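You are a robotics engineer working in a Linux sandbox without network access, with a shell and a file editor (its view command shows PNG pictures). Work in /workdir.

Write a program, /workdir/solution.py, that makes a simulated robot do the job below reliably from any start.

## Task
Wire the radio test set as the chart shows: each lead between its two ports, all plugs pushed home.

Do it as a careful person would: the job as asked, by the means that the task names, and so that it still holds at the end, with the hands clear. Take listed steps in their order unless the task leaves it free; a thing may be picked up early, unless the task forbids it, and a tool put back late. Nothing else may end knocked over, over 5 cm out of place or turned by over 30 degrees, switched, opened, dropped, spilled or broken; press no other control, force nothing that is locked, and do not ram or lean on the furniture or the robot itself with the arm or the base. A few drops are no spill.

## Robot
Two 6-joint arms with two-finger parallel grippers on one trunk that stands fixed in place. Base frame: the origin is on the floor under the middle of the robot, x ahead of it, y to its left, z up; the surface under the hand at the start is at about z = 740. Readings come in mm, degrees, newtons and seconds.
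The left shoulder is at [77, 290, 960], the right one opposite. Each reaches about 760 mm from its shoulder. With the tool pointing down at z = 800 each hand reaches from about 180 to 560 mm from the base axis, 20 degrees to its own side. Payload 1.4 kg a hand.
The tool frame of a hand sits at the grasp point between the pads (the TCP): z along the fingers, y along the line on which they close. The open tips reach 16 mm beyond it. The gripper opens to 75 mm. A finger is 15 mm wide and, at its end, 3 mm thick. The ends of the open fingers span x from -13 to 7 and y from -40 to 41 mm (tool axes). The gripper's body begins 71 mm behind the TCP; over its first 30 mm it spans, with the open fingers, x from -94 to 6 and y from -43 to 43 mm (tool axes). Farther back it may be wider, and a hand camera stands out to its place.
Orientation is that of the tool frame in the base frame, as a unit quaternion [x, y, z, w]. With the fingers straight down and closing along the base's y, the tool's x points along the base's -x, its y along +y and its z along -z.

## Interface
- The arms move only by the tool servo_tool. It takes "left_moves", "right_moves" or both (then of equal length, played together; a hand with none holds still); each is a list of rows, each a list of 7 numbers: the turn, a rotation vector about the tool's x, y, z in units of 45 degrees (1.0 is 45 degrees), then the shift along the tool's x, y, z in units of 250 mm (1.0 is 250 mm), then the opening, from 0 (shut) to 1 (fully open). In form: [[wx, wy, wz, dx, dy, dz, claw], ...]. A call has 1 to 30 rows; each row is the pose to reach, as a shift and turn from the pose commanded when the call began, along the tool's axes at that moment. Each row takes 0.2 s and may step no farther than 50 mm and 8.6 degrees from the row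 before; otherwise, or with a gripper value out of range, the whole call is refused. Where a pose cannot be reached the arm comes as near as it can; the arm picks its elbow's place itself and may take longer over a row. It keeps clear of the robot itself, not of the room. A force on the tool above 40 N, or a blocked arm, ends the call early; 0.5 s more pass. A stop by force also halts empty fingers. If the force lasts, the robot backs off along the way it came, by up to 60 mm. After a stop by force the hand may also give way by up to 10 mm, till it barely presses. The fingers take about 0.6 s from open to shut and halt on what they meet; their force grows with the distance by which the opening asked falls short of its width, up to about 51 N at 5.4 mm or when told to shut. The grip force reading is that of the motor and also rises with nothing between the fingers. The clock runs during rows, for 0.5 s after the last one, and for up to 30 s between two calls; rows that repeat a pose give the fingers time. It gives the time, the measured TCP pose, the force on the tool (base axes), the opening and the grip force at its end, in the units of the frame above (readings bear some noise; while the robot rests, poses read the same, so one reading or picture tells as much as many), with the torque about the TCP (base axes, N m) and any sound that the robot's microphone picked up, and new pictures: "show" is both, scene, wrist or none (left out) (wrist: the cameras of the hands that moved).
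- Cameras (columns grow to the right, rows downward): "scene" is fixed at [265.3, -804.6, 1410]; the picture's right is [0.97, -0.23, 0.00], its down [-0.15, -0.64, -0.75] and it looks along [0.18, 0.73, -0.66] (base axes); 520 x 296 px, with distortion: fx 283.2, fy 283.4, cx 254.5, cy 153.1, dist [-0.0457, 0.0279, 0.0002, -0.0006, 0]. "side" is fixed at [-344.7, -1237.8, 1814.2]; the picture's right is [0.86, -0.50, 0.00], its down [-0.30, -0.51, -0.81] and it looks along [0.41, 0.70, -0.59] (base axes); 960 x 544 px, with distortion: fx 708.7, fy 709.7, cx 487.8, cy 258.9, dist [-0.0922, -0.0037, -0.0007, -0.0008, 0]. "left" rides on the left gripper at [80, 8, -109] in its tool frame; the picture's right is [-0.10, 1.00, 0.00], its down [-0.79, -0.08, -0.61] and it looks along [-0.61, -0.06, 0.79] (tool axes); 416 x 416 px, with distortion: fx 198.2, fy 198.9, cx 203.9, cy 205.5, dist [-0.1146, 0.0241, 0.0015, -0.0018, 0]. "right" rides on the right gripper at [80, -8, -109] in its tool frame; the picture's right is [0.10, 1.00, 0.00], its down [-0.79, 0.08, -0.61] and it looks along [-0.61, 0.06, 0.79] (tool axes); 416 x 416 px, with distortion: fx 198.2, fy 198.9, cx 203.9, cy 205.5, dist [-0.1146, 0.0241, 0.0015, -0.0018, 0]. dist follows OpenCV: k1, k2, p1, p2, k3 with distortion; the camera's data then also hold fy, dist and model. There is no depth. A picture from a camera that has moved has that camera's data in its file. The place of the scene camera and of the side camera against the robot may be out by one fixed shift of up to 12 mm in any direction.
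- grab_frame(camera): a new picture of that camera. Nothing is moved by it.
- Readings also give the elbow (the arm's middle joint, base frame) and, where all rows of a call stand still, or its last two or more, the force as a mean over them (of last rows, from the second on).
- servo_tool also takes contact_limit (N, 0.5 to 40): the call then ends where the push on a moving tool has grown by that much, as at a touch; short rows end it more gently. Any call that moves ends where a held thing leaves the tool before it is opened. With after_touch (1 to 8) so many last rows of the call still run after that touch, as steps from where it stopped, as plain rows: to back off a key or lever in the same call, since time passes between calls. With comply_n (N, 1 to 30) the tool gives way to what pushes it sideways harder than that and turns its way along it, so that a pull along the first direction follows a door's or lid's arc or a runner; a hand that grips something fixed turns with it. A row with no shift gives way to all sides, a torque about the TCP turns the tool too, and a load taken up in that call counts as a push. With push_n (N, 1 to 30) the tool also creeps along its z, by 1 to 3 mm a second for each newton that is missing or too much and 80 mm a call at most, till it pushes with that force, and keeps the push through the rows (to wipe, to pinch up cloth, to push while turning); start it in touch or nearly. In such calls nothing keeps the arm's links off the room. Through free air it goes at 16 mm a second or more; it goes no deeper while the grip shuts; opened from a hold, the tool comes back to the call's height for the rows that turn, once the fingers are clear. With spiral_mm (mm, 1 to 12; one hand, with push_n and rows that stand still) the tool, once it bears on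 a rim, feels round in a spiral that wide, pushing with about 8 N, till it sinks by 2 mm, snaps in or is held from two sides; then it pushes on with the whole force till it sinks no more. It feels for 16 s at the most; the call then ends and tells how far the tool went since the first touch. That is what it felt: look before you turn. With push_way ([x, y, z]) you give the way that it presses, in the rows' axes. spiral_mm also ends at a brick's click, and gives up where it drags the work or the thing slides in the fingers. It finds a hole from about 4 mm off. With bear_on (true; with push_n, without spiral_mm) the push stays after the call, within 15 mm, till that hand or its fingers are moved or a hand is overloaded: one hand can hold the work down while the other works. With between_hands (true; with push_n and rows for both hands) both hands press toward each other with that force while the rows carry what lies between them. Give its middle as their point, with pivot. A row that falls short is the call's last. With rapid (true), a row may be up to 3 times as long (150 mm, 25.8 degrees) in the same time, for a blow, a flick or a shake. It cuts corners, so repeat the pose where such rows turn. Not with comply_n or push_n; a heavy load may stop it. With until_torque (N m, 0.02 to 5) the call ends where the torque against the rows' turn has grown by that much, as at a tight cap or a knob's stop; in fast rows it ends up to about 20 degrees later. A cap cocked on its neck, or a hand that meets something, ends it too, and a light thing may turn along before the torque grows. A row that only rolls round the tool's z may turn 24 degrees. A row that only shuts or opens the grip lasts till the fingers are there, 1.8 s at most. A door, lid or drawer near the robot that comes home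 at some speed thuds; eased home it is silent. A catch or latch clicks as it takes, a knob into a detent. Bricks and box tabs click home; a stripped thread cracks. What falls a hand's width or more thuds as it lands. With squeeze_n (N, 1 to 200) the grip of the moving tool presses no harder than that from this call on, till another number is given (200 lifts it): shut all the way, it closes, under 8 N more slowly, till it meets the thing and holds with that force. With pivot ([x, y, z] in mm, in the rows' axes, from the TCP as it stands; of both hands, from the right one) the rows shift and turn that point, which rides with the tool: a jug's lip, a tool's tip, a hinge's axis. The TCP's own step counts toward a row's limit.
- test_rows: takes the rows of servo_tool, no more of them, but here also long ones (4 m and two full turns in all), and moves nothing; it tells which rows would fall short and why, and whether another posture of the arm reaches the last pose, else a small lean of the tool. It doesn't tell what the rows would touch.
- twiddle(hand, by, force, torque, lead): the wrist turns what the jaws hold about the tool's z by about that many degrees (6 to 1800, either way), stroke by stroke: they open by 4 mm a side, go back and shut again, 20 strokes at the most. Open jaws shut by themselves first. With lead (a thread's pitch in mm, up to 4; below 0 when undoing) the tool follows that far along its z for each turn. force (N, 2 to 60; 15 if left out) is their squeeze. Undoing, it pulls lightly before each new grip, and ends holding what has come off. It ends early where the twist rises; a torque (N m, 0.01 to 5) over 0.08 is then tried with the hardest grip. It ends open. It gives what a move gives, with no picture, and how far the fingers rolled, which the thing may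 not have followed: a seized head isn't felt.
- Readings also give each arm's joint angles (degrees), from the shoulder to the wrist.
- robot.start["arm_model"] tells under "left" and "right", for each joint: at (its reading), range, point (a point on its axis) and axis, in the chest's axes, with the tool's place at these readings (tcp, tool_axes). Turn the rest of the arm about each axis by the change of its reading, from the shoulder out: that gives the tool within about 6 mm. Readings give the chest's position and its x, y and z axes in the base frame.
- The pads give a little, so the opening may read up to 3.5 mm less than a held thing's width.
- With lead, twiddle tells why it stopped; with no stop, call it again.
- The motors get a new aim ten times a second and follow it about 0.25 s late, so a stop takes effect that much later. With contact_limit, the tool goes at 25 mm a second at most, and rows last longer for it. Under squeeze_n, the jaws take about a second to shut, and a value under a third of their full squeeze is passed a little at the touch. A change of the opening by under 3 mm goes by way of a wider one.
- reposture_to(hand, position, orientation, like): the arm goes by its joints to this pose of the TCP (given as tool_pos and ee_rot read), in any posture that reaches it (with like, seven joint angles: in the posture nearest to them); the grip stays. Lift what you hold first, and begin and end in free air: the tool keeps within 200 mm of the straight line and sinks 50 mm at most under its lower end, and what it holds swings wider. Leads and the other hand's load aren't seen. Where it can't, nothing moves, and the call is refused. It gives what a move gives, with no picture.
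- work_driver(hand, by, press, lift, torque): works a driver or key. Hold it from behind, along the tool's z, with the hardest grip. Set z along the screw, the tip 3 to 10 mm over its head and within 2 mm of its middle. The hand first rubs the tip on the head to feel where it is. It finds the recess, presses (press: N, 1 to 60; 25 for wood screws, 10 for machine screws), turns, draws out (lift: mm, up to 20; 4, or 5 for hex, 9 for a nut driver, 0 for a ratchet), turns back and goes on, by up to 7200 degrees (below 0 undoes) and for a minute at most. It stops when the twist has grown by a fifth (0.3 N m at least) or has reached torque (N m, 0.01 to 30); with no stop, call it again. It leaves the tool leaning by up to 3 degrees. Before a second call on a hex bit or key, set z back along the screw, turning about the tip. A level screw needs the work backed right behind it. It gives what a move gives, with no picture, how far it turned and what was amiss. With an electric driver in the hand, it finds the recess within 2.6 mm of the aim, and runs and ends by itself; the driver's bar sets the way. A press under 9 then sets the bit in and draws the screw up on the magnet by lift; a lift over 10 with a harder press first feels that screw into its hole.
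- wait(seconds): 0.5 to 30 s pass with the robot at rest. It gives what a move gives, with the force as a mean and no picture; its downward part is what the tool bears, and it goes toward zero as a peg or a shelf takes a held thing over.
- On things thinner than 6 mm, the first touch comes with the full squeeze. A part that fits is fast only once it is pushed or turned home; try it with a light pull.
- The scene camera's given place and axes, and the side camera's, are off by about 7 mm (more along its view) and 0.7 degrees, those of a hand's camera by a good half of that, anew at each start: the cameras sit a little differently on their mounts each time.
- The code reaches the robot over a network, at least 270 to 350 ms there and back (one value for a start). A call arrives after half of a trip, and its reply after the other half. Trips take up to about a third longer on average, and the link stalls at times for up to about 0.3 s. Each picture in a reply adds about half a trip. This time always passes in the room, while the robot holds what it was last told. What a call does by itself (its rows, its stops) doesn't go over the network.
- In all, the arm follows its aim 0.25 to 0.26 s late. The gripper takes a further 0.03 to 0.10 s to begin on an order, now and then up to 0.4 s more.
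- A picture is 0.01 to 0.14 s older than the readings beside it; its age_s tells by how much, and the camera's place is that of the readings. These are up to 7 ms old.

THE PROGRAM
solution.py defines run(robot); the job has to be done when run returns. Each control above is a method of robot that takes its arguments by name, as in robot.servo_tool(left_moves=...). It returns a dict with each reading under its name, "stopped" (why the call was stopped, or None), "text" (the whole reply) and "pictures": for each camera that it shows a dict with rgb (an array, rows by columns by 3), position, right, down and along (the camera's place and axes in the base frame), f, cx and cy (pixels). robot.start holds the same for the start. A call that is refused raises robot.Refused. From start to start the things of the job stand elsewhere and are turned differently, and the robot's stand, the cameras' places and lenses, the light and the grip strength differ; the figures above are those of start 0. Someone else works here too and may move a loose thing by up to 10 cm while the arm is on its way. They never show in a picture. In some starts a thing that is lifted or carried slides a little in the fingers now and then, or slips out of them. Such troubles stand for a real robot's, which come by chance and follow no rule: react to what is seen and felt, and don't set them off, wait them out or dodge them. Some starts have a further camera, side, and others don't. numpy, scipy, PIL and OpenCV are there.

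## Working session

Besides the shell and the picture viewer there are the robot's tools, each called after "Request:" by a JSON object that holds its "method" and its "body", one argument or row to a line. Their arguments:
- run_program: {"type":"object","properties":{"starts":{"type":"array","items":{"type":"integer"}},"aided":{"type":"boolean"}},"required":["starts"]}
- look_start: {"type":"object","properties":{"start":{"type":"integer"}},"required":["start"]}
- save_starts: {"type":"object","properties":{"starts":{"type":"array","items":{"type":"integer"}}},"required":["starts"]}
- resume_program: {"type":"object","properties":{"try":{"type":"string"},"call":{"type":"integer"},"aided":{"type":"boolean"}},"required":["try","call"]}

Start 0 reads:
clock: 0.0
left_tool_pos: [301.7, 137.8, 981.2]
left_ee_rot: [0.007, 1.0, -0.004, -0.003]
left_wrist_force: [-0.7, 0.4, -1.1]
left_ft_torque: [-0.01, -0.02, -0.03]
left_grip_width: 75.0
left_grip_force: 0.1
left_joint angles: [29.3, 12.4, 0.0, 90.6, 77.1, 89.4, 28.6]
left_elbow: [127.1, 262.0, 1218.2]
right_tool_pos: [309.7, -120.1, 981.5]
right_ee_rot: [-0.005, 1.0, 0.004, -0.001]
right_wrist_force: [-0.7, 0.1, -0.2]
right_ft_torque: [-0.01, 0.0, 0.01]
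right_grip_width: 75.0
right_grip_force: 0.1
right_joint angles: [31.3, 15.9, 0.0, 86.2, 77.8, 89.5, 30.7]
right_elbow: [139.1, -252.0, 1214.1]
chest position: [0.0, -0.2, 960.0]
chest axes: [[1.0, -0.0004, 0.0], [0.0004, 1.0, 0.0], [0.0, 0.0, 1.0]]
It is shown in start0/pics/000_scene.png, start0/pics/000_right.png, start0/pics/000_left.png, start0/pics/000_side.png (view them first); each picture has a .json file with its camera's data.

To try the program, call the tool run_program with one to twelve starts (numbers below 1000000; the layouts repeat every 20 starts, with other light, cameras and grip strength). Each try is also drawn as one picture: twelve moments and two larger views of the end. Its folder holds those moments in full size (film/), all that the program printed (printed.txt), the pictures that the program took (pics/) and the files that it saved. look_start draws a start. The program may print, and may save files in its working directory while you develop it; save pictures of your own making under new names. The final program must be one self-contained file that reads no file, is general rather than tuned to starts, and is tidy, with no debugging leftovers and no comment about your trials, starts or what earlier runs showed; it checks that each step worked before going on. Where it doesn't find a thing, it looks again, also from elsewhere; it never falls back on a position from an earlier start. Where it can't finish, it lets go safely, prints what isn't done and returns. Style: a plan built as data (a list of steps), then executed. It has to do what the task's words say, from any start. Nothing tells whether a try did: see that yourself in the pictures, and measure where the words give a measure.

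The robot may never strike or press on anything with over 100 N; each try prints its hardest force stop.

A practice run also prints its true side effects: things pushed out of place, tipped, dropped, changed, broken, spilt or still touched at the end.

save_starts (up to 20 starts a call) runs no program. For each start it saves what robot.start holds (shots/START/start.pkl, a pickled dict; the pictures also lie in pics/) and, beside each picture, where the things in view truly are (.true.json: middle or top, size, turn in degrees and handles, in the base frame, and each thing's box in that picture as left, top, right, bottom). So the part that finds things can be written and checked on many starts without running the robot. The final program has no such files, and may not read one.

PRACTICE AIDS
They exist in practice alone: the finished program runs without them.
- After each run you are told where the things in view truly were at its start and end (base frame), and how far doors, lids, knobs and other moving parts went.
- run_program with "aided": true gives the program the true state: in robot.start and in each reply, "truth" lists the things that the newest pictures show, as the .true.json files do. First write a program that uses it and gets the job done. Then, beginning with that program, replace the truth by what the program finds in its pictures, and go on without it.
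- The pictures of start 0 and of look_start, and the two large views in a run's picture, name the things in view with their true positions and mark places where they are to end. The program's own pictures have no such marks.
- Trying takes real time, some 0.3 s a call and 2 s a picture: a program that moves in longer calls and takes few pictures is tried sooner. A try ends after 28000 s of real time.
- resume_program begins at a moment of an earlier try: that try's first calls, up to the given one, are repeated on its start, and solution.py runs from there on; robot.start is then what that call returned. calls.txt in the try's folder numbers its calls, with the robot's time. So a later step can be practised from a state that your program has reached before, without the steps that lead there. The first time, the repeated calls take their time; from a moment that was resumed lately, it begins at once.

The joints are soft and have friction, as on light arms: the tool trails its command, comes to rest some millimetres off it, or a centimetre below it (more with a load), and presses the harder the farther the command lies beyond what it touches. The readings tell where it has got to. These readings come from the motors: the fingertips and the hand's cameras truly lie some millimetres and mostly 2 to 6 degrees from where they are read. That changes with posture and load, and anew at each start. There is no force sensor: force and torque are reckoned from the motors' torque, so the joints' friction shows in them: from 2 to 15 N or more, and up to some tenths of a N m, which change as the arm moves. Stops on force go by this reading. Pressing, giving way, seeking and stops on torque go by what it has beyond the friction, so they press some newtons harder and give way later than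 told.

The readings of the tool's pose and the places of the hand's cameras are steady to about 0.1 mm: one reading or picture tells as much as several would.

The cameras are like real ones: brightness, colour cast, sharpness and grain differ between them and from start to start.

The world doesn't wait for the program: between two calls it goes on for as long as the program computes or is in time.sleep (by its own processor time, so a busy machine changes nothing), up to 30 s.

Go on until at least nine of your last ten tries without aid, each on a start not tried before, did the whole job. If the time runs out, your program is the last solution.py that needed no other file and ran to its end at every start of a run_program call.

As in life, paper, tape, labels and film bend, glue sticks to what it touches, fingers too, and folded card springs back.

```bash
cd /workdir; ls -laR . | head -50; for f in start0/pics/*.json; do echo $f; cat $f; echo; done; nproc; free -g; python3 -c "import cv2, scipy, numpy; print(cv2.__version__, scipy.__version__, numpy.__version__)"; pip list 2>/dev/null
```

```text
.:
total 16
drwxr-xr-x  4 agent agent 4096 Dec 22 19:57 .
drwxr-xr-x 22 root  root  4096 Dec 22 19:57 ..
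drwxr-xr-x  2 agent agent 4096 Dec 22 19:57 pics
drwxr-xr-x  3 agent agent 4096 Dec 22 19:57 start0

./pics:
total 8
drwxr-xr-x 2 agent agent 4096 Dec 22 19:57 .
drwxr-xr-x 4 agent agent 4096 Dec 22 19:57 ..

./start0:
total 12
drwxr-xr-x 3 agent agent 4096 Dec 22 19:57 .
drwxr-xr-x 4 agent agent 4096 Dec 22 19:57 ..
drwxr-xr-x 2 agent agent 4096 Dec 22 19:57 pics

./start0/pics:
total 1396
drwxr-xr-x 2 agent agent   4096 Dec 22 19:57 .
drwxr-xr-x 3 agent agent   4096 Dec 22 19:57 ..
-rw-r--r-- 1 agent agent    275 Jan  1  1970 000_left.json
-rw-r--r-- 1 agent agent 274704 Jan  1  1970 000_left.png
-rw-r--r-- 1 agent agent    276 Jan  1  1970 000_right.json
-rw-r--r-- 1 agent agent 225991 Jan  1  1970 000_right.png
-rw-r--r-- 1 agent agent    275 Jan  1  1970 000_scene.json
-rw-r--r-- 1 agent agent 246431 Jan  1  1970 000_scene.png
-rw-r--r-- 1 agent agent    280 Jan  1  1970 000_side.json
-rw-r--r-- 1 agent agent 643735 Jan  1  1970 000_side.png
start0/pics/000_left.json
{"position": [223.0, 147.6, 1090.7], "right": [0.1105, 0.9938, -0.0093], "down": [0.7901, -0.082, 0.6075], "along": [0.603, -0.0745, -0.7943], "f": 198.2, "cx": 203.9, "cy": 205.5, "fy": 198.9, "dist": [-0.1146, 0.0241, 0.0015, -0.0018, 0], "model": "radial", "age_s": 0.034}
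start0/pics/000_right.json
{"position": [229.2, -129.3, 1091.4], "right": [-0.1081, 0.9941, 0.0094], "down": [0.7878, 0.0798, 0.6107], "along": [0.6064, 0.0735, -0.7918], "f": 198.2, "cx": 203.9, "cy": 205.5, "fy": 198.9, "dist": [-0.1146, 0.0241, 0.0015, -0.0018, 0], "model": "radial", "age_s": 0.036}
start0/pics/000_scene.json
{"position": [265.3, -804.6, 1410.0], "right": [0.9721, -0.2344, 0.0], "down": [-0.1548, -0.6421, -0.7509], "along": [0.176, 0.7299, -0.6605], "f": 283.2, "cx": 254.5, "cy": 153.1, "fy": 283.4, "dist": [-0.0457, 0.0279, 0.0002, -0.0006, 0], "model": "radial", "age_s": 0.067}
start0/pics/000_side.json
{"position": [-344.7, -1237.8, 1814.2], "right": [0.8641, -0.5033, 0.0], "down": [-0.2956, -0.5074, -0.8094], "along": [0.4074, 0.6994, -0.5872], "f": 708.7, "cx": 487.8, "cy": 258.9, "fy": 709.7, "dist": [-0.0922, -0.0037, -0.0007, -0.0008, 0], "model": "radial", "age_s": 0.067}
2
               total        used        free      shared  buff/cache   available
Mem:               3           0           3           0           0           3
Swap:              0           0           0
4.12.0 1.16.1 2.3.5
```

View /workdir/start0/pics/000_scene.png

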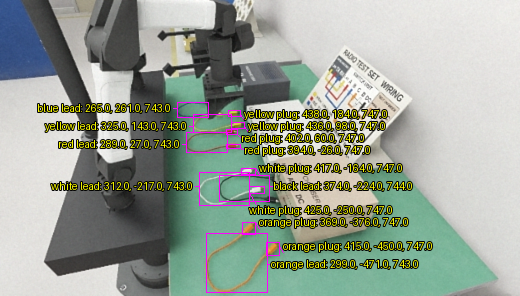

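View /workdir/start0/pics/000_right.png

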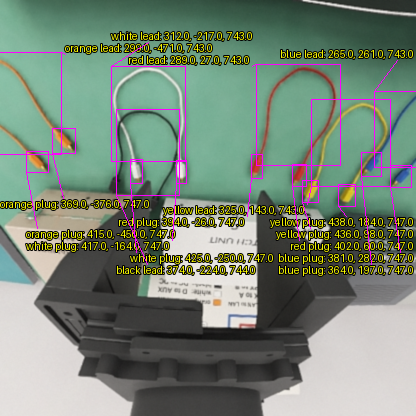

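View /workdir/start0/pics/000_left.png

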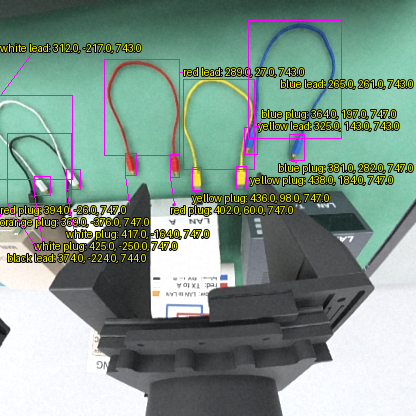

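View /workdir/start0/pics/000_side.png

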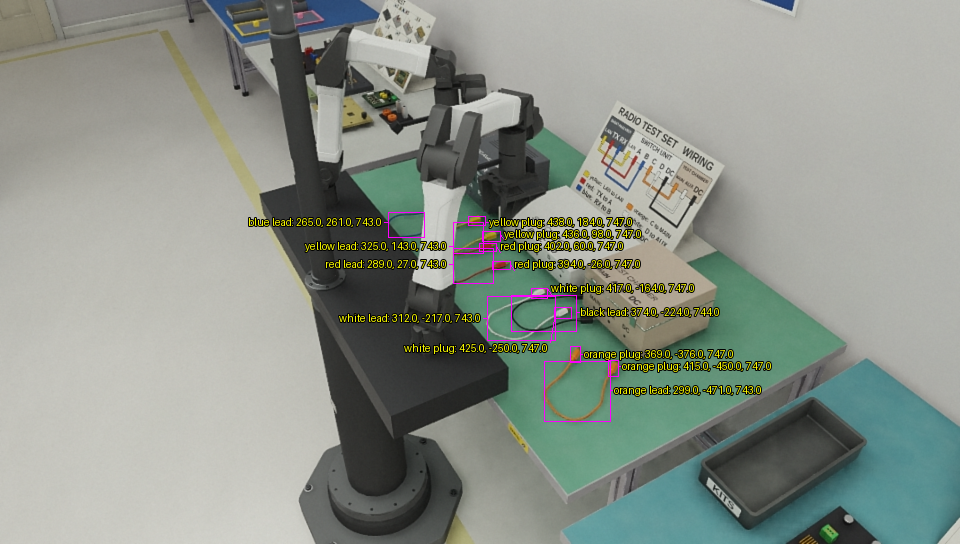

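Request:
{"method": "save_starts", "body": {
  "starts": [0,1,2,3,4,5,6,7,8,9,10,11,12,13,14,15,16,17,18,19]
}}

```text
shots/0: start.pkl, pics/000_scene.true.json, pics/000_right.true.json, pics/000_left.true.json, pics/000_side.true.json
shots/1: start.pkl, pics/000_scene.true.json, pics/000_right.true.json, pics/000_left.true.json, pics/000_side.true.json
shots/2: start.pkl, pics/000_scene.true.json, pics/000_right.true.json, pics/000_left.true.json, pics/000_side.true.json
shots/3: start.pkl, pics/000_scene.true.json, pics/000_right.true.json, pics/000_left.true.json, pics/000_side.true.json
shots/4: start.pkl, pics/000_scene.true.json, pics/000_right.true.json, pics/000_left.true.json, pics/000_side.true.json
shots/5: start.pkl, pics/000_scene.true.json, pics/000_right.true.json, pics/000_left.true.json, pics/000_side.true.json
shots/6: start.pkl, pics/000_scene.true.json, pics/000_right.true.json, pics/000_left.true.json, pics/000_side.true.json
shots/7: start.pkl, pics/000_scene.true.json, pics/000_right.true.json, pics/000_left.true.json, pics/000_side.true.json
shots/8: start.pkl, pics/000_scene.true.json, pics/000_right.true.json, pics/000_left.true.json, pics/000_side.true.json
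shots/9: start.pkl, pics/000_scene.true.json, pics/000_right.true.json, pics/000_left.true.json, pics/000_side.true.json
shots/10: start.pkl, pics/000_scene.true.json, pics/000_right.true.json, pics/000_left.true.json, pics/000_side.true.json
shots/11: start.pkl, pics/000_scene.true.json, pics/000_right.true.json, pics/000_left.true.json, pics/000_side.true.json
shots/12: start.pkl, pics/000_scene.true.json, pics/000_right.true.json, pics/000_left.true.json, pics/000_side.true.json
shots/13: start.pkl, pics/000_scene.true.json, pics/000_right.true.json, pics/000_left.true.json, pics/000_side.true.json
shots/14: start.pkl, pics/000_scene.true.json, pics/000_right.true.json, pics/000_left.true.json, pics/000_side.true.json
shots/15: start.pkl, pics/000_scene.true.json, pics/000_right.true.json, pics/000_left.true.json, pics/000_side.true.json
shots/16: start.pkl, pics/000_scene.true.json, pics/000_right.true.json, pics/000_left.true.json, pics/000_side.true.json
shots/17: start.pkl, pics/000_scene.true.json, pics/000_right.true.json, pics/000_left.true.json, pics/000_side.true.json
shots/18: start.pkl, pics/000_scene.true.json, pics/000_right.true.json, pics/000_left.true.json, pics/000_side.true.json
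shots/19: start.pkl, pics/000_scene.true.json, pics/000_right.true.json, pics/000_left.true.json, pics/000_side.true.json
```

```bash
cd /workdir; ls -la shots/0 shots/0/pics; cat shots/0/pics/000_side.true.json; echo; python3 -c "
import pickle, numpy as np
d=pickle.load(open('shots/0/start.pkl','rb'))
for k,v in d.items():
    if k=='pictures':
        for c,p in v.items(): print(c,{a:(b if a!='rgb' else b.shape) for a,b in p.items()})
    else: print(k,':',v)
"
```

```text
shots/0:
total 3016
drwxr-xr-x  3 agent agent    4096 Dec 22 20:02 .
drwxr-xr-x 22 agent agent    4096 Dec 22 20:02 ..
drwxr-xr-x  2 agent agent    4096 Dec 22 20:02 pics
-rw-r--r--  1 agent agent 3072309 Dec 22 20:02 start.pkl

shots/0/pics:
total 1396
drwxr-xr-x 2 agent agent   4096 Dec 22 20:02 .
drwxr-xr-x 3 agent agent   4096 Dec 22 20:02 ..
-rw-r--r-- 1 agent agent    275 Jan  1  1970 000_left.json
-rw-r--r-- 1 agent agent 270842 Jan  1  1970 000_left.png
-rw-r--r-- 1 agent agent   2907 Jan  1  1970 000_left.true.json
-rw-r--r-- 1 agent agent    276 Jan  1  1970 000_right.json
-rw-r--r-- 1 agent agent 211378 Jan  1  1970 000_right.png
-rw-r--r-- 1 agent agent   2969 Jan  1  1970 000_right.true.json
-rw-r--r-- 1 agent agent    275 Jan  1  1970 000_scene.json
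-rw-r--r-- 1 agent agent 238294 Jan  1  1970 000_scene.png
-rw-r--r-- 1 agent agent   2921 Jan  1  1970 000_scene.true.json
-rw-r--r-- 1 agent agent    280 Jan  1  1970 000_side.json
-rw-r--r-- 1 agent agent 656620 Jan  1  1970 000_side.png
-rw-r--r-- 1 agent agent   2921 Jan  1  1970 000_side.true.json
{"time_s": 0.0, "things": [{"name": "yellow lead", "centre": [325.0, 143.0, 743.0], "corners": [[408.0, 98.0, 747.0], [409.0, 184.0, 747.0], [291.0, 192.0, 742.0], [271.0, 111.0, 742.0]], "top_z": 747.0, "box": [453, 222, 483, 253]}, {"name": "yellow plug", "centre": [438.0, 184.0, 747.0], "size": [16.0, 14.0, 41.0], "yaw": -91.0, "tilt": 90, "foot_top_z": [740.0, 754.0], "box": [468, 216, 485, 225]}, {"name": "yellow plug", "centre": [436.0, 98.0, 747.0], "size": [16.0, 14.0, 41.0], "yaw": -91.0, "tilt": 90, "foot_top_z": [740.0, 754.0], "box": [482, 231, 500, 241]}, {"name": "red lead", "centre": [289.0, 27.0, 743.0], "corners": [[368.0, -24.0, 747.0], [376.0, 62.0, 747.0], [248.0, 70.0, 742.0], [231.0, 0.0, 742.0]], "top_z": 747.0, "box": [453, 248, 493, 283]}, {"name": "red plug", "centre": [402.0, 60.0, 747.0], "size": [16.0, 14.0, 38.0], "yaw": -96.0, "tilt": 90, "foot_top_z": [740.0, 754.0], "box": [479, 243, 496, 251]}, {"name": "red plug", "centre": [394.0, -26.0, 747.0], "size": [16.0, 14.0, 38.0], "yaw": -96.0, "tilt": 90, "foot_top_z": [740.0, 754.0], "box": [492, 261, 510, 269]}, {"name": "blue lead", "centre": [265.0, 261.0, 743.0], "corners": [[338.0, 202.0, 747.0], [355.0, 287.0, 747.0], [236.0, 312.0, 742.0], [208.0, 235.0, 742.0]], "top_z": 747.0, "box": [388, 212, 424, 237]}, {"name": "blue plug", "centre": [381.0, 282.0, 747.0], "size": [16.0, 14.0, 38.0], "yaw": -101.0, "tilt": 90, "foot_top_z": [740.0, 754.0]}, {"name": "blue plug", "centre": [364.0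, 197.0, 747.0], "size": [16.0, 14.0, 38.0], "yaw": -101.0, "tilt": 90, "foot_top_z": [740.0, 754.0]}, {"name": "orange lead", "centre": [299.0, -471.0, 743.0], "corners": [[271.0, -527.0, 742.0], [393.0, -463.0, 747.0], [347.0, -390.0, 747.0], [243.0, -448.0, 742.0]], "top_z": 747.0, "box": [544, 361, 610, 421]}, {"name": "orange plug", "centre": [369.0, -376.0, 747.0], "size": [16.0, 14.0, 38.0], "yaw": -58.0, "tilt": 90, "foot_top_z": [740.0, 754.0], "box": [570, 346, 580, 362]}, {"name": "orange plug", "centre": [415.0, -450.0, 747.0], "size": [16.0, 14.0, 38.0], "yaw": -58.0, "tilt": 90, "foot_top_z": [740.0, 754.0], "box": [608, 360, 618, 376]}, {"name": "white lead", "centre": [312.0, -217.0, 743.0], "corners": [[272.0, -263.0, 742.0], [399.0, -252.0, 747.0], [391.0, -167.0, 747.0], [261.0, -182.0, 742.0]], "top_z": 747.0, "box": [487, 296, 555, 340]}, {"name": "white plug", "centre": [417.0, -164.0, 747.0], "size": [16.0, 14.0, 38.0], "yaw": -85.0, "tilt": 90, "foot_top_z": [740.0, 754.0], "box": [531, 288, 547, 298]}, {"name": "white plug", "centre": [425.0, -250.0, 747.0], "size": [16.0, 14.0, 38.0], "yaw": -85.0, "tilt": 90, "foot_top_z": [740.0, 754.0], "box": [554, 307, 571, 318]}, {"name": "black lead", "centre": [374.0, -224.0, 744.0], "corners": [[433.0, -289.0, 747.0], [472.0, -213.0, 747.0], [332.0, -182.0, 742.0], [316.0, -255.0, 745.0]], "top_z": 747.0, "box": [511, 295, 576, 331]}]}
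stopped : None
text : clock: 0.0
left_tool_pos: [301.7, 137.8, 981.2]
left_ee_rot: [0.007, 1.0, -0.004, -0.003]
left_wrist_force: [-0.7, 0.4, -1.1]
left_ft_torque: [-0.01, -0.02, -0.03]
left_grip_width: 75.0
left_grip_force: 0.1
left_joint angles: [29.3, 12.4, 0.0, 90.6, 77.1, 89.4, 28.6]
left_elbow: [127.1, 262.0, 1218.2]
right_tool_pos: [309.7, -120.1, 981.5]
right_ee_rot: [-0.005, 1.0, 0.004, -0.001]
right_wrist_force: [-0.7, 0.1, -0.2]
right_ft_torque: [-0.01, 0.0, 0.01]
right_grip_width: 75.0
right_grip_force: 0.1
right_joint angles: [31.3, 15.9, 0.0, 86.2, 77.8, 89.5, 30.7]
right_elbow: [139.1, -252.0, 1214.1]
chest position: [0.0, -0.2, 960.0]
chest axes: [[1.0, -0.0004, 0.0], [0.0004, 1.0, 0.0], [0.0, 0.0, 1.0]]
clock : 0.0
left_tool_pos : [301.7, 137.8, 981.2]
left_ee_rot : [0.007, 1.0, -0.004, -0.003]
left_wrist_force : [-0.7, 0.4, -1.1]
left_ft_torque : [-0.01, -0.02, -0.03]
left_grip_width : 75.0
left_grip_force : 0.1
left_joint angles : [29.3, 12.4, 0.0, 90.6, 77.1, 89.4, 28.6]
left_elbow : [127.1, 262.0, 1218.2]
right_tool_pos : [309.7, -120.1, 981.5]
right_ee_rot : [-0.005, 1.0, 0.004, -0.001]
right_wrist_force : [-0.7, 0.1, -0.2]
right_ft_torque : [-0.01, 0.0, 0.01]
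right_grip_width : 75.0
right_grip_force : 0.1
right_joint angles : [31.3, 15.9, 0.0, 86.2, 77.8, 89.5, 30.7]
right_elbow : [139.1, -252.0, 1214.1]
chest position : [0.0, -0.2, 960.0]
chest axes : [[1.0, -0.0004, 0.0], [0.0004, 1.0, 0.0], [0.0, 0.0, 1.0]]
scene {'position': array([ 265.3, -804.6, 1410. ]), 'right': array([ 0.9721, -0.2344,  0.    ]), 'down': array([-0.1548, -0.6421, -0.7509]), 'along': array([ 0.176 ,  0.7299, -0.6605]), 'f': 283.2, 'cx': 254.5, 'cy': 153.1, 'fy': 283.4, 'dist': array([-0.0457,  0.0279,  0.0002, -0.0006,  0.    ]), 'model': 'radial', 'age_s': 0.067, 'rgb': (296, 520, 3)}
right {'position': array([ 229.2, -129.3, 1091.4]), 'right': array([-0.1081,  0.9941,  0.0094]), 'down': array([0.7878, 0.0798, 0.6107]), 'along': array([ 0.6064,  0.0735, -0.7918]), 'f': 198.2, 'cx': 203.9, 'cy': 205.5, 'fy': 198.9, 'dist': array([-0.1146,  0.0241,  0.0015, -0.0018,  0.    ]), 'model': 'radial', 'age_s': 0.036, 'rgb': (416, 416, 3)}
left {'position': array([ 223. ,  147.6, 1090.7]), 'right': array([ 0.1105,  0.9938, -0.0093]), 'down': array([ 0.7901, -0.082 ,  0.6075]), 'along': array([ 0.603 , -0.0745, -0.7943]), 'f': 198.2, 'cx': 203.9, 'cy': 205.5, 'fy': 198.9, 'dist': array([-0.1146,  0.0241,  0.0015, -0.0018,  0.    ]), 'model': 'radial', 'age_s': 0.034, 'rgb': (416, 416, 3)}
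side {'position': array([ -344.7, -1237.8,  1814.2]), 'right': array([ 0.8641, -0.5033,  0.    ]), 'down': array([-0.2956, -0.5074, -0.8094]), 'along': array([ 0.4074,  0.6994, -0.5872]), 'f': 708.7, 'cx': 487.8, 'cy': 258.9, 'fy': 709.7, 'dist': array([-0.0922, -0.0037, -0.0007, -0.0008,  0.    ]), 'model': 'radial', 'age_s': 0.067, 'rgb': (544, 960, 3)}
arm_model : {'left': {'at': [29.34, 12.39, 0.0, 90.63, 77.06, 89.39, 28.61], 'range': [[-148.0, 173.0], [-88.0, 118.0], [0.0, 0.0], [2.0, 175.0], [-88.0, 88.0], [2.0, 178.0], [-118.0, 118.0]], 'point': [[60.0, 300.0, -40.9], [77.4, 290.2, 0.0], [77.4, 290.2, 0.0], [126.8, 262.4, 257.9], [346.7, 138.9, 261.1], [381.0, 119.6, 187.0], [346.4, 138.6, 151.8]], 'axis': [[0.0, 0.0, -1.0], [0.4899, 0.8718, 0.0], [0.0, 0.0, 0.0], [0.4899, 0.8718, 0.0], [0.4899, 0.8718, 0.0], [0.8718, -0.4899, -0.0015], [0.0066, 0.0086, 0.9999]], 'slides': [False, False, False, False, False, False, False], 'tcp': [301.5, 138.1, 21.1], 'tool_axes': [[-0.9999, 0.0127, 0.0064], [0.0126, 0.9999, -0.0087], [-0.0066, -0.0086, -0.9999]]}, 'right': {'at': [31.33, 15.87, 0.0, 86.16, 77.83, 89.46, 30.69], 'range': [[-148.0, 173.0], [-88.0, 118.0], [0.0, 0.0], [2.0, 175.0], [-88.0, 88.0], [2.0, 178.0], [-118.0, 118.0]], 'point': [[60.0, -300.0, -40.9], [77.1, -289.6, 0.0], [77.1, -289.6, 0.0], [138.7, -252.0, 253.9], [354.1, -120.9, 261.6], [388.0, -100.3, 187.7], [354.2, -120.5, 152.3]], 'axis': [[0.0, 0.0, 1.0], [-0.52, 0.8542, 0.0], [0.0, 0.0, 0.0], [-0.52, 0.8542, 0.0], [-0.52, 0.8542, 0.0], [-0.8542, -0.52, -0.0025], [-0.0027, 0.0093, -1.0]], 'slides': [False, False, False, False, False, False, False], 'tcp': [309.8, -119.8, 21.4], 'tool_axes': [[-0.9999, -0.0111, 0.0026], [-0.0111, 0.9999, 0.0093], [-0.0027, 0.0093, -1.0]]}}
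```

```bash
cd /workdir; mkdir -p v; python3 -c "
import cv2, numpy as np
for s in range(0,6):
    im=cv2.imread(f'shots/{s}/pics/000_side.png')
    c=im[60:440,380:800]
    cv2.imwrite(f'v/side{s}.png',cv2.resize(c,None,fx=3,fy=3,interpolation=cv2.INTER_CUBIC))
"
```

```text
(no output)
```

View /workdir/v/side0.png

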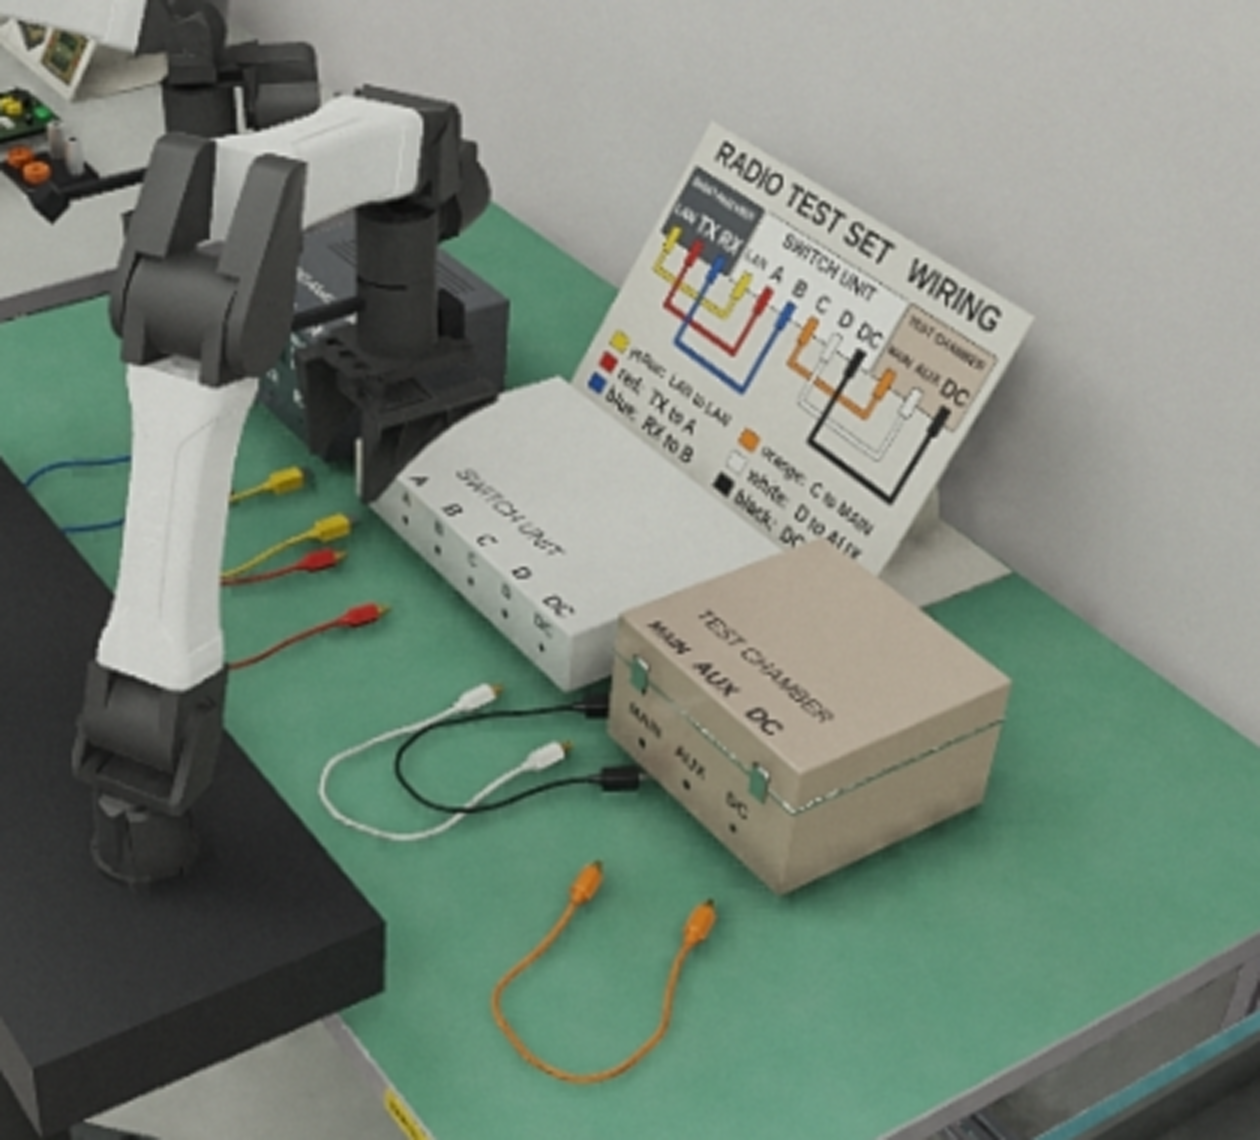

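View /workdir/v/side1.png

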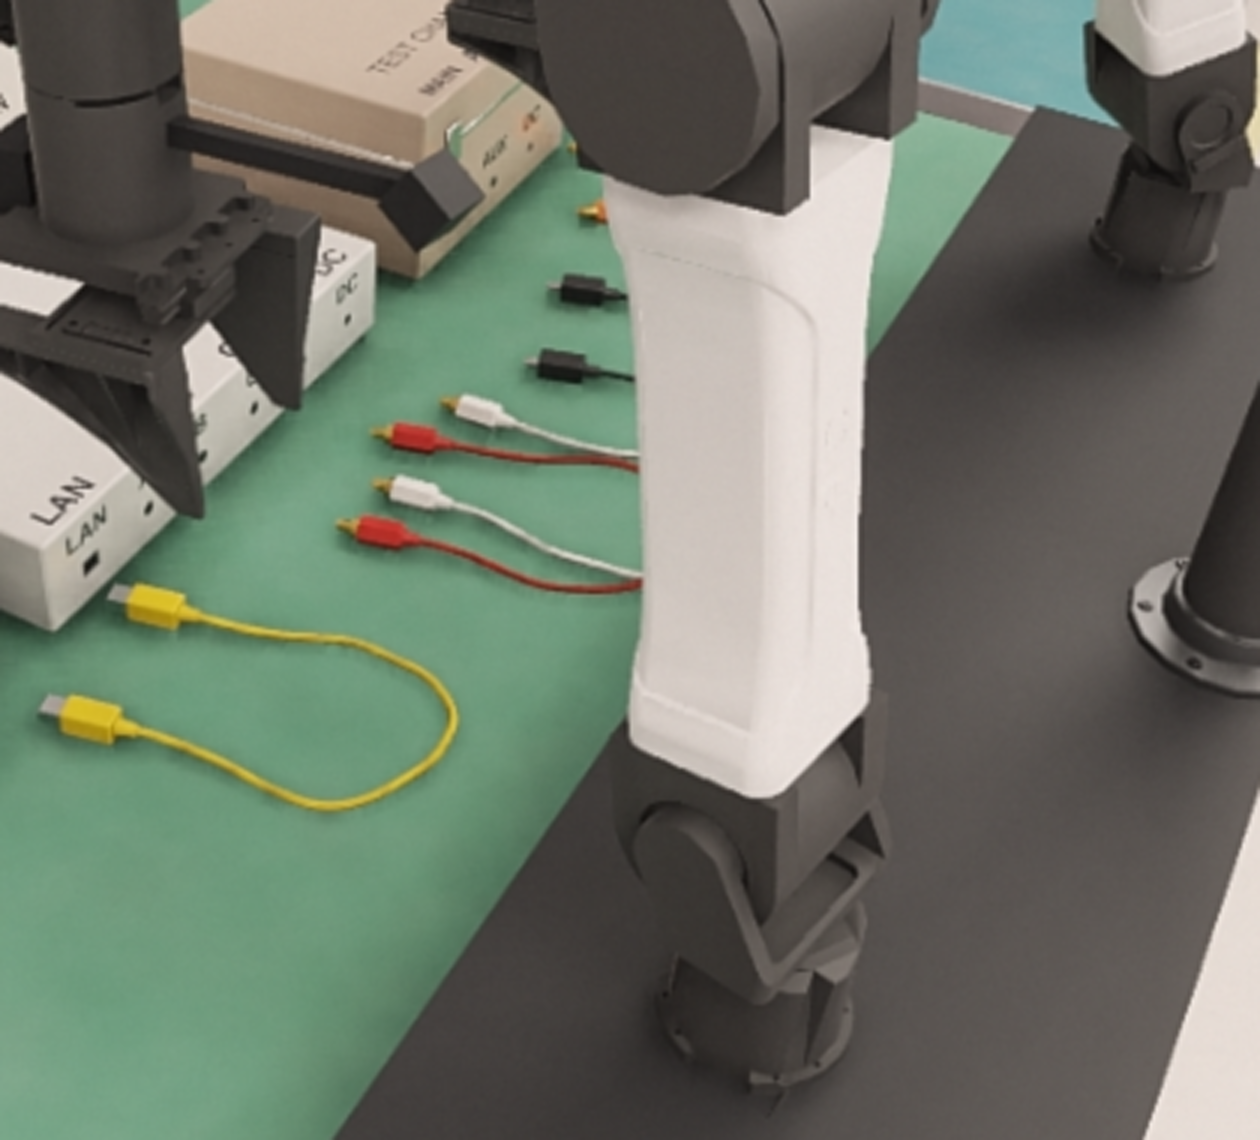

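```bash
cd /workdir; python3 -c "
import cv2, numpy as np
for k in range(5):
    ims=[cv2.imread(f'shots/{s}/pics/000_side.png') for s in range(4*k,4*k+4)]
    ims=[cv2.resize(i,(960,544)) for i in ims]
    cv2.imwrite(f'v/sides{k}.png',np.vstack([np.hstack(ims[:2]),np.hstack(ims[2:])]))
"; for s in $(seq 0 19); do cat shots/$s/pics/000_scene.json | cut -c1-220; echo; done
```

```text
{"position": [265.3, -804.6, 1410.0], "right": [0.9721, -0.2344, 0.0], "down": [-0.1548, -0.6421, -0.7509], "along": [0.176, 0.7299, -0.6605], "f": 283.2, "cx": 254.5, "cy": 153.1, "fy": 283.4, "dist": [-0.0457, 0.0279, 

{"position": [121.4, -1025.6, 1615.3], "right": [0.9683, -0.2497, 0.0], "down": [-0.1569, -0.6084, -0.778], "along": [0.1943, 0.7533, -0.6283], "f": 388.5, "cx": 254.5, "cy": 153.1, "fy": 388.8, "dist": [-0.0457, 0.0279,

{"position": [308.5, 501.9, 1669.9], "right": [-0.9814, -0.1921, 0.0], "down": [-0.1592, 0.8132, -0.5597], "along": [0.1075, -0.5493, -0.8287], "f": 330.3, "cx": 254.5, "cy": 153.1, "fy": 330.6, "dist": [-0.0457, 0.0279,

{"position": [262.8, -790.0, 1540.1], "right": [0.9347, -0.3555, 0.0], "down": [-0.2798, -0.7357, -0.6168], "along": [0.2193, 0.5765, -0.7871], "f": 280.9, "cx": 254.5, "cy": 153.1, "fy": 281.2, "dist": [-0.0457, 0.0279,

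{"position": [35.5, -3.4, 1476.8], "right": [-0.0408, -0.9992, 0.0], "down": [-0.834, 0.0341, -0.5507], "along": [0.5503, -0.0225, -0.8347], "f": 195.5, "cx": 254.5, "cy": 153.1, "fy": 195.6, "dist": [-0.0457, 0.0279, 0.

{"position": [199.2, -842.8, 1356.5], "right": [0.9537, -0.3009, 0.0], "down": [-0.179, -0.5674, -0.8038], "along": [0.2418, 0.7665, -0.5949], "f": 300.7, "cx": 254.5, "cy": 153.1, "fy": 301.0, "dist": [-0.0457, 0.0279, 

{"position": [72.5, -1121.0, 1540.2], "right": [0.9568, -0.2906, 0.0], "down": [-0.1662, -0.5472, -0.8204], "along": [0.2384, 0.785, -0.5719], "f": 388.5, "cx": 254.5, "cy": 153.1, "fy": 388.8, "dist": [-0.0457, 0.0279, 

{"position": [337.1, -300.0, 1796.1], "right": [0.9591, -0.2832, 0.0], "down": [-0.2721, -0.9215, -0.2771], "along": [0.0785, 0.2657, -0.9609], "f": 282.2, "cx": 254.5, "cy": 153.1, "fy": 282.5, "dist": [-0.0457, 0.0279,

{"position": [238.6, -777.3, 1479.3], "right": [0.951, -0.3091, 0.0], "down": [-0.2231, -0.6864, -0.6922], "along": [0.2139, 0.6583, -0.7218], "f": 318.3, "cx": 254.5, "cy": 153.1, "fy": 318.6, "dist": [-0.0457, 0.0279, 

{"position": [403.6, -959.6, 1367.4], "right": [0.999, -0.0441, 0.0], "down": [-0.0271, -0.6139, -0.7889], "along": [0.0348, 0.7881, -0.6145], "f": 291.6, "cx": 254.5, "cy": 153.1, "fy": 291.8, "dist": [-0.0457, 0.0279, 

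{"position": [431.2, -856.3, 1413.4], "right": [0.9999, -0.0105, 0.0], "down": [-0.007, -0.6686, -0.7436], "along": [0.0078, 0.7435, -0.6687], "f": 294.6, "cx": 254.5, "cy": 153.1, "fy": 294.8, "dist": [-0.0457, 0.0279, 

{"position": [307.5, -788.1, 1488.7], "right": [0.9813, -0.1923, 0.0], "down": [-0.1419, -0.7241, -0.675], "along": [0.1298, 0.6624, -0.7379], "f": 289.6, "cx": 254.5, "cy": 153.1, "fy": 289.9, "dist": [-0.0457, 0.0279, 

{"position": [231.6, -677.2, 1527.8], "right": [0.8906, -0.4549, 0.0], "down": [-0.3487, -0.6826, -0.6422], "along": [0.2921, 0.572, -0.7665], "f": 320.9, "cx": 254.5, "cy": 153.1, "fy": 321.1, "dist": [-0.0457, 0.0279, 

{"position": [204.9, 772.7, 1346.6], "right": [-0.9584, -0.2856, 0.0], "down": [-0.1707, 0.5728, -0.8018], "along": [0.229, -0.7684, -0.5976], "f": 291.9, "cx": 254.5, "cy": 153.1, "fy": 292.1, "dist": [-0.0457, 0.0279, 

{"position": [468.2, -812.6, 1464.9], "right": [0.9989, 0.0465, 0.0], "down": [0.0321, -0.6895, -0.7235], "along": [-0.0336, 0.7228, -0.6903], "f": 264.8, "cx": 254.5, "cy": 153.1, "fy": 265.0, "dist": [-0.0457, 0.0279, 

{"position": [343.1, -839.3, 1477.9], "right": [0.9849, -0.1732, 0.0], "down": [-0.1259, -0.716, -0.6867], "along": [0.1189, 0.6763, -0.727], "f": 279.5, "cx": 254.5, "cy": 153.1, "fy": 279.7, "dist": [-0.0457, 0.0279, 0

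{"position": [512.3, 521.3, 1667.3], "right": [-0.9775, 0.2109, 0.0], "down": [0.1862, 0.8629, -0.4699], "along": [-0.0991, -0.4594, -0.8827], "f": 310.5, "cx": 254.5, "cy": 153.1, "fy": 310.8, "dist": [-0.0457, 0.0279, 

{"position": [98.3, -848.6, 1465.9], "right": [0.9317, -0.3631, 0.0], "down": [-0.2521, -0.6468, -0.7198], "along": [0.2614, 0.6707, -0.6942], "f": 286.9, "cx": 254.5, "cy": 153.1, "fy": 287.1, "dist": [-0.0457, 0.0279, 

{"position": [438.1, -1502.0, 1772.9], "right": [1.0, 0.0014, 0.0], "down": [0.0008, -0.5594, -0.8289], "along": [-0.0012, 0.8289, -0.5594], "f": 388.5, "cx": 254.5, "cy": 153.1, "fy": 388.8, "dist": [-0.0457, 0.0279, 0.

{"position": [312.1, 578.3, 1427.5], "right": [-0.9887, -0.1498, 0.0], "down": [-0.1012, 0.6681, -0.7371], "along": [0.1104, -0.7288, -0.6757], "f": 291.9, "cx": 254.5, "cy": 153.1, "fy": 292.2, "dist": [-0.0457, 0.0279,
```

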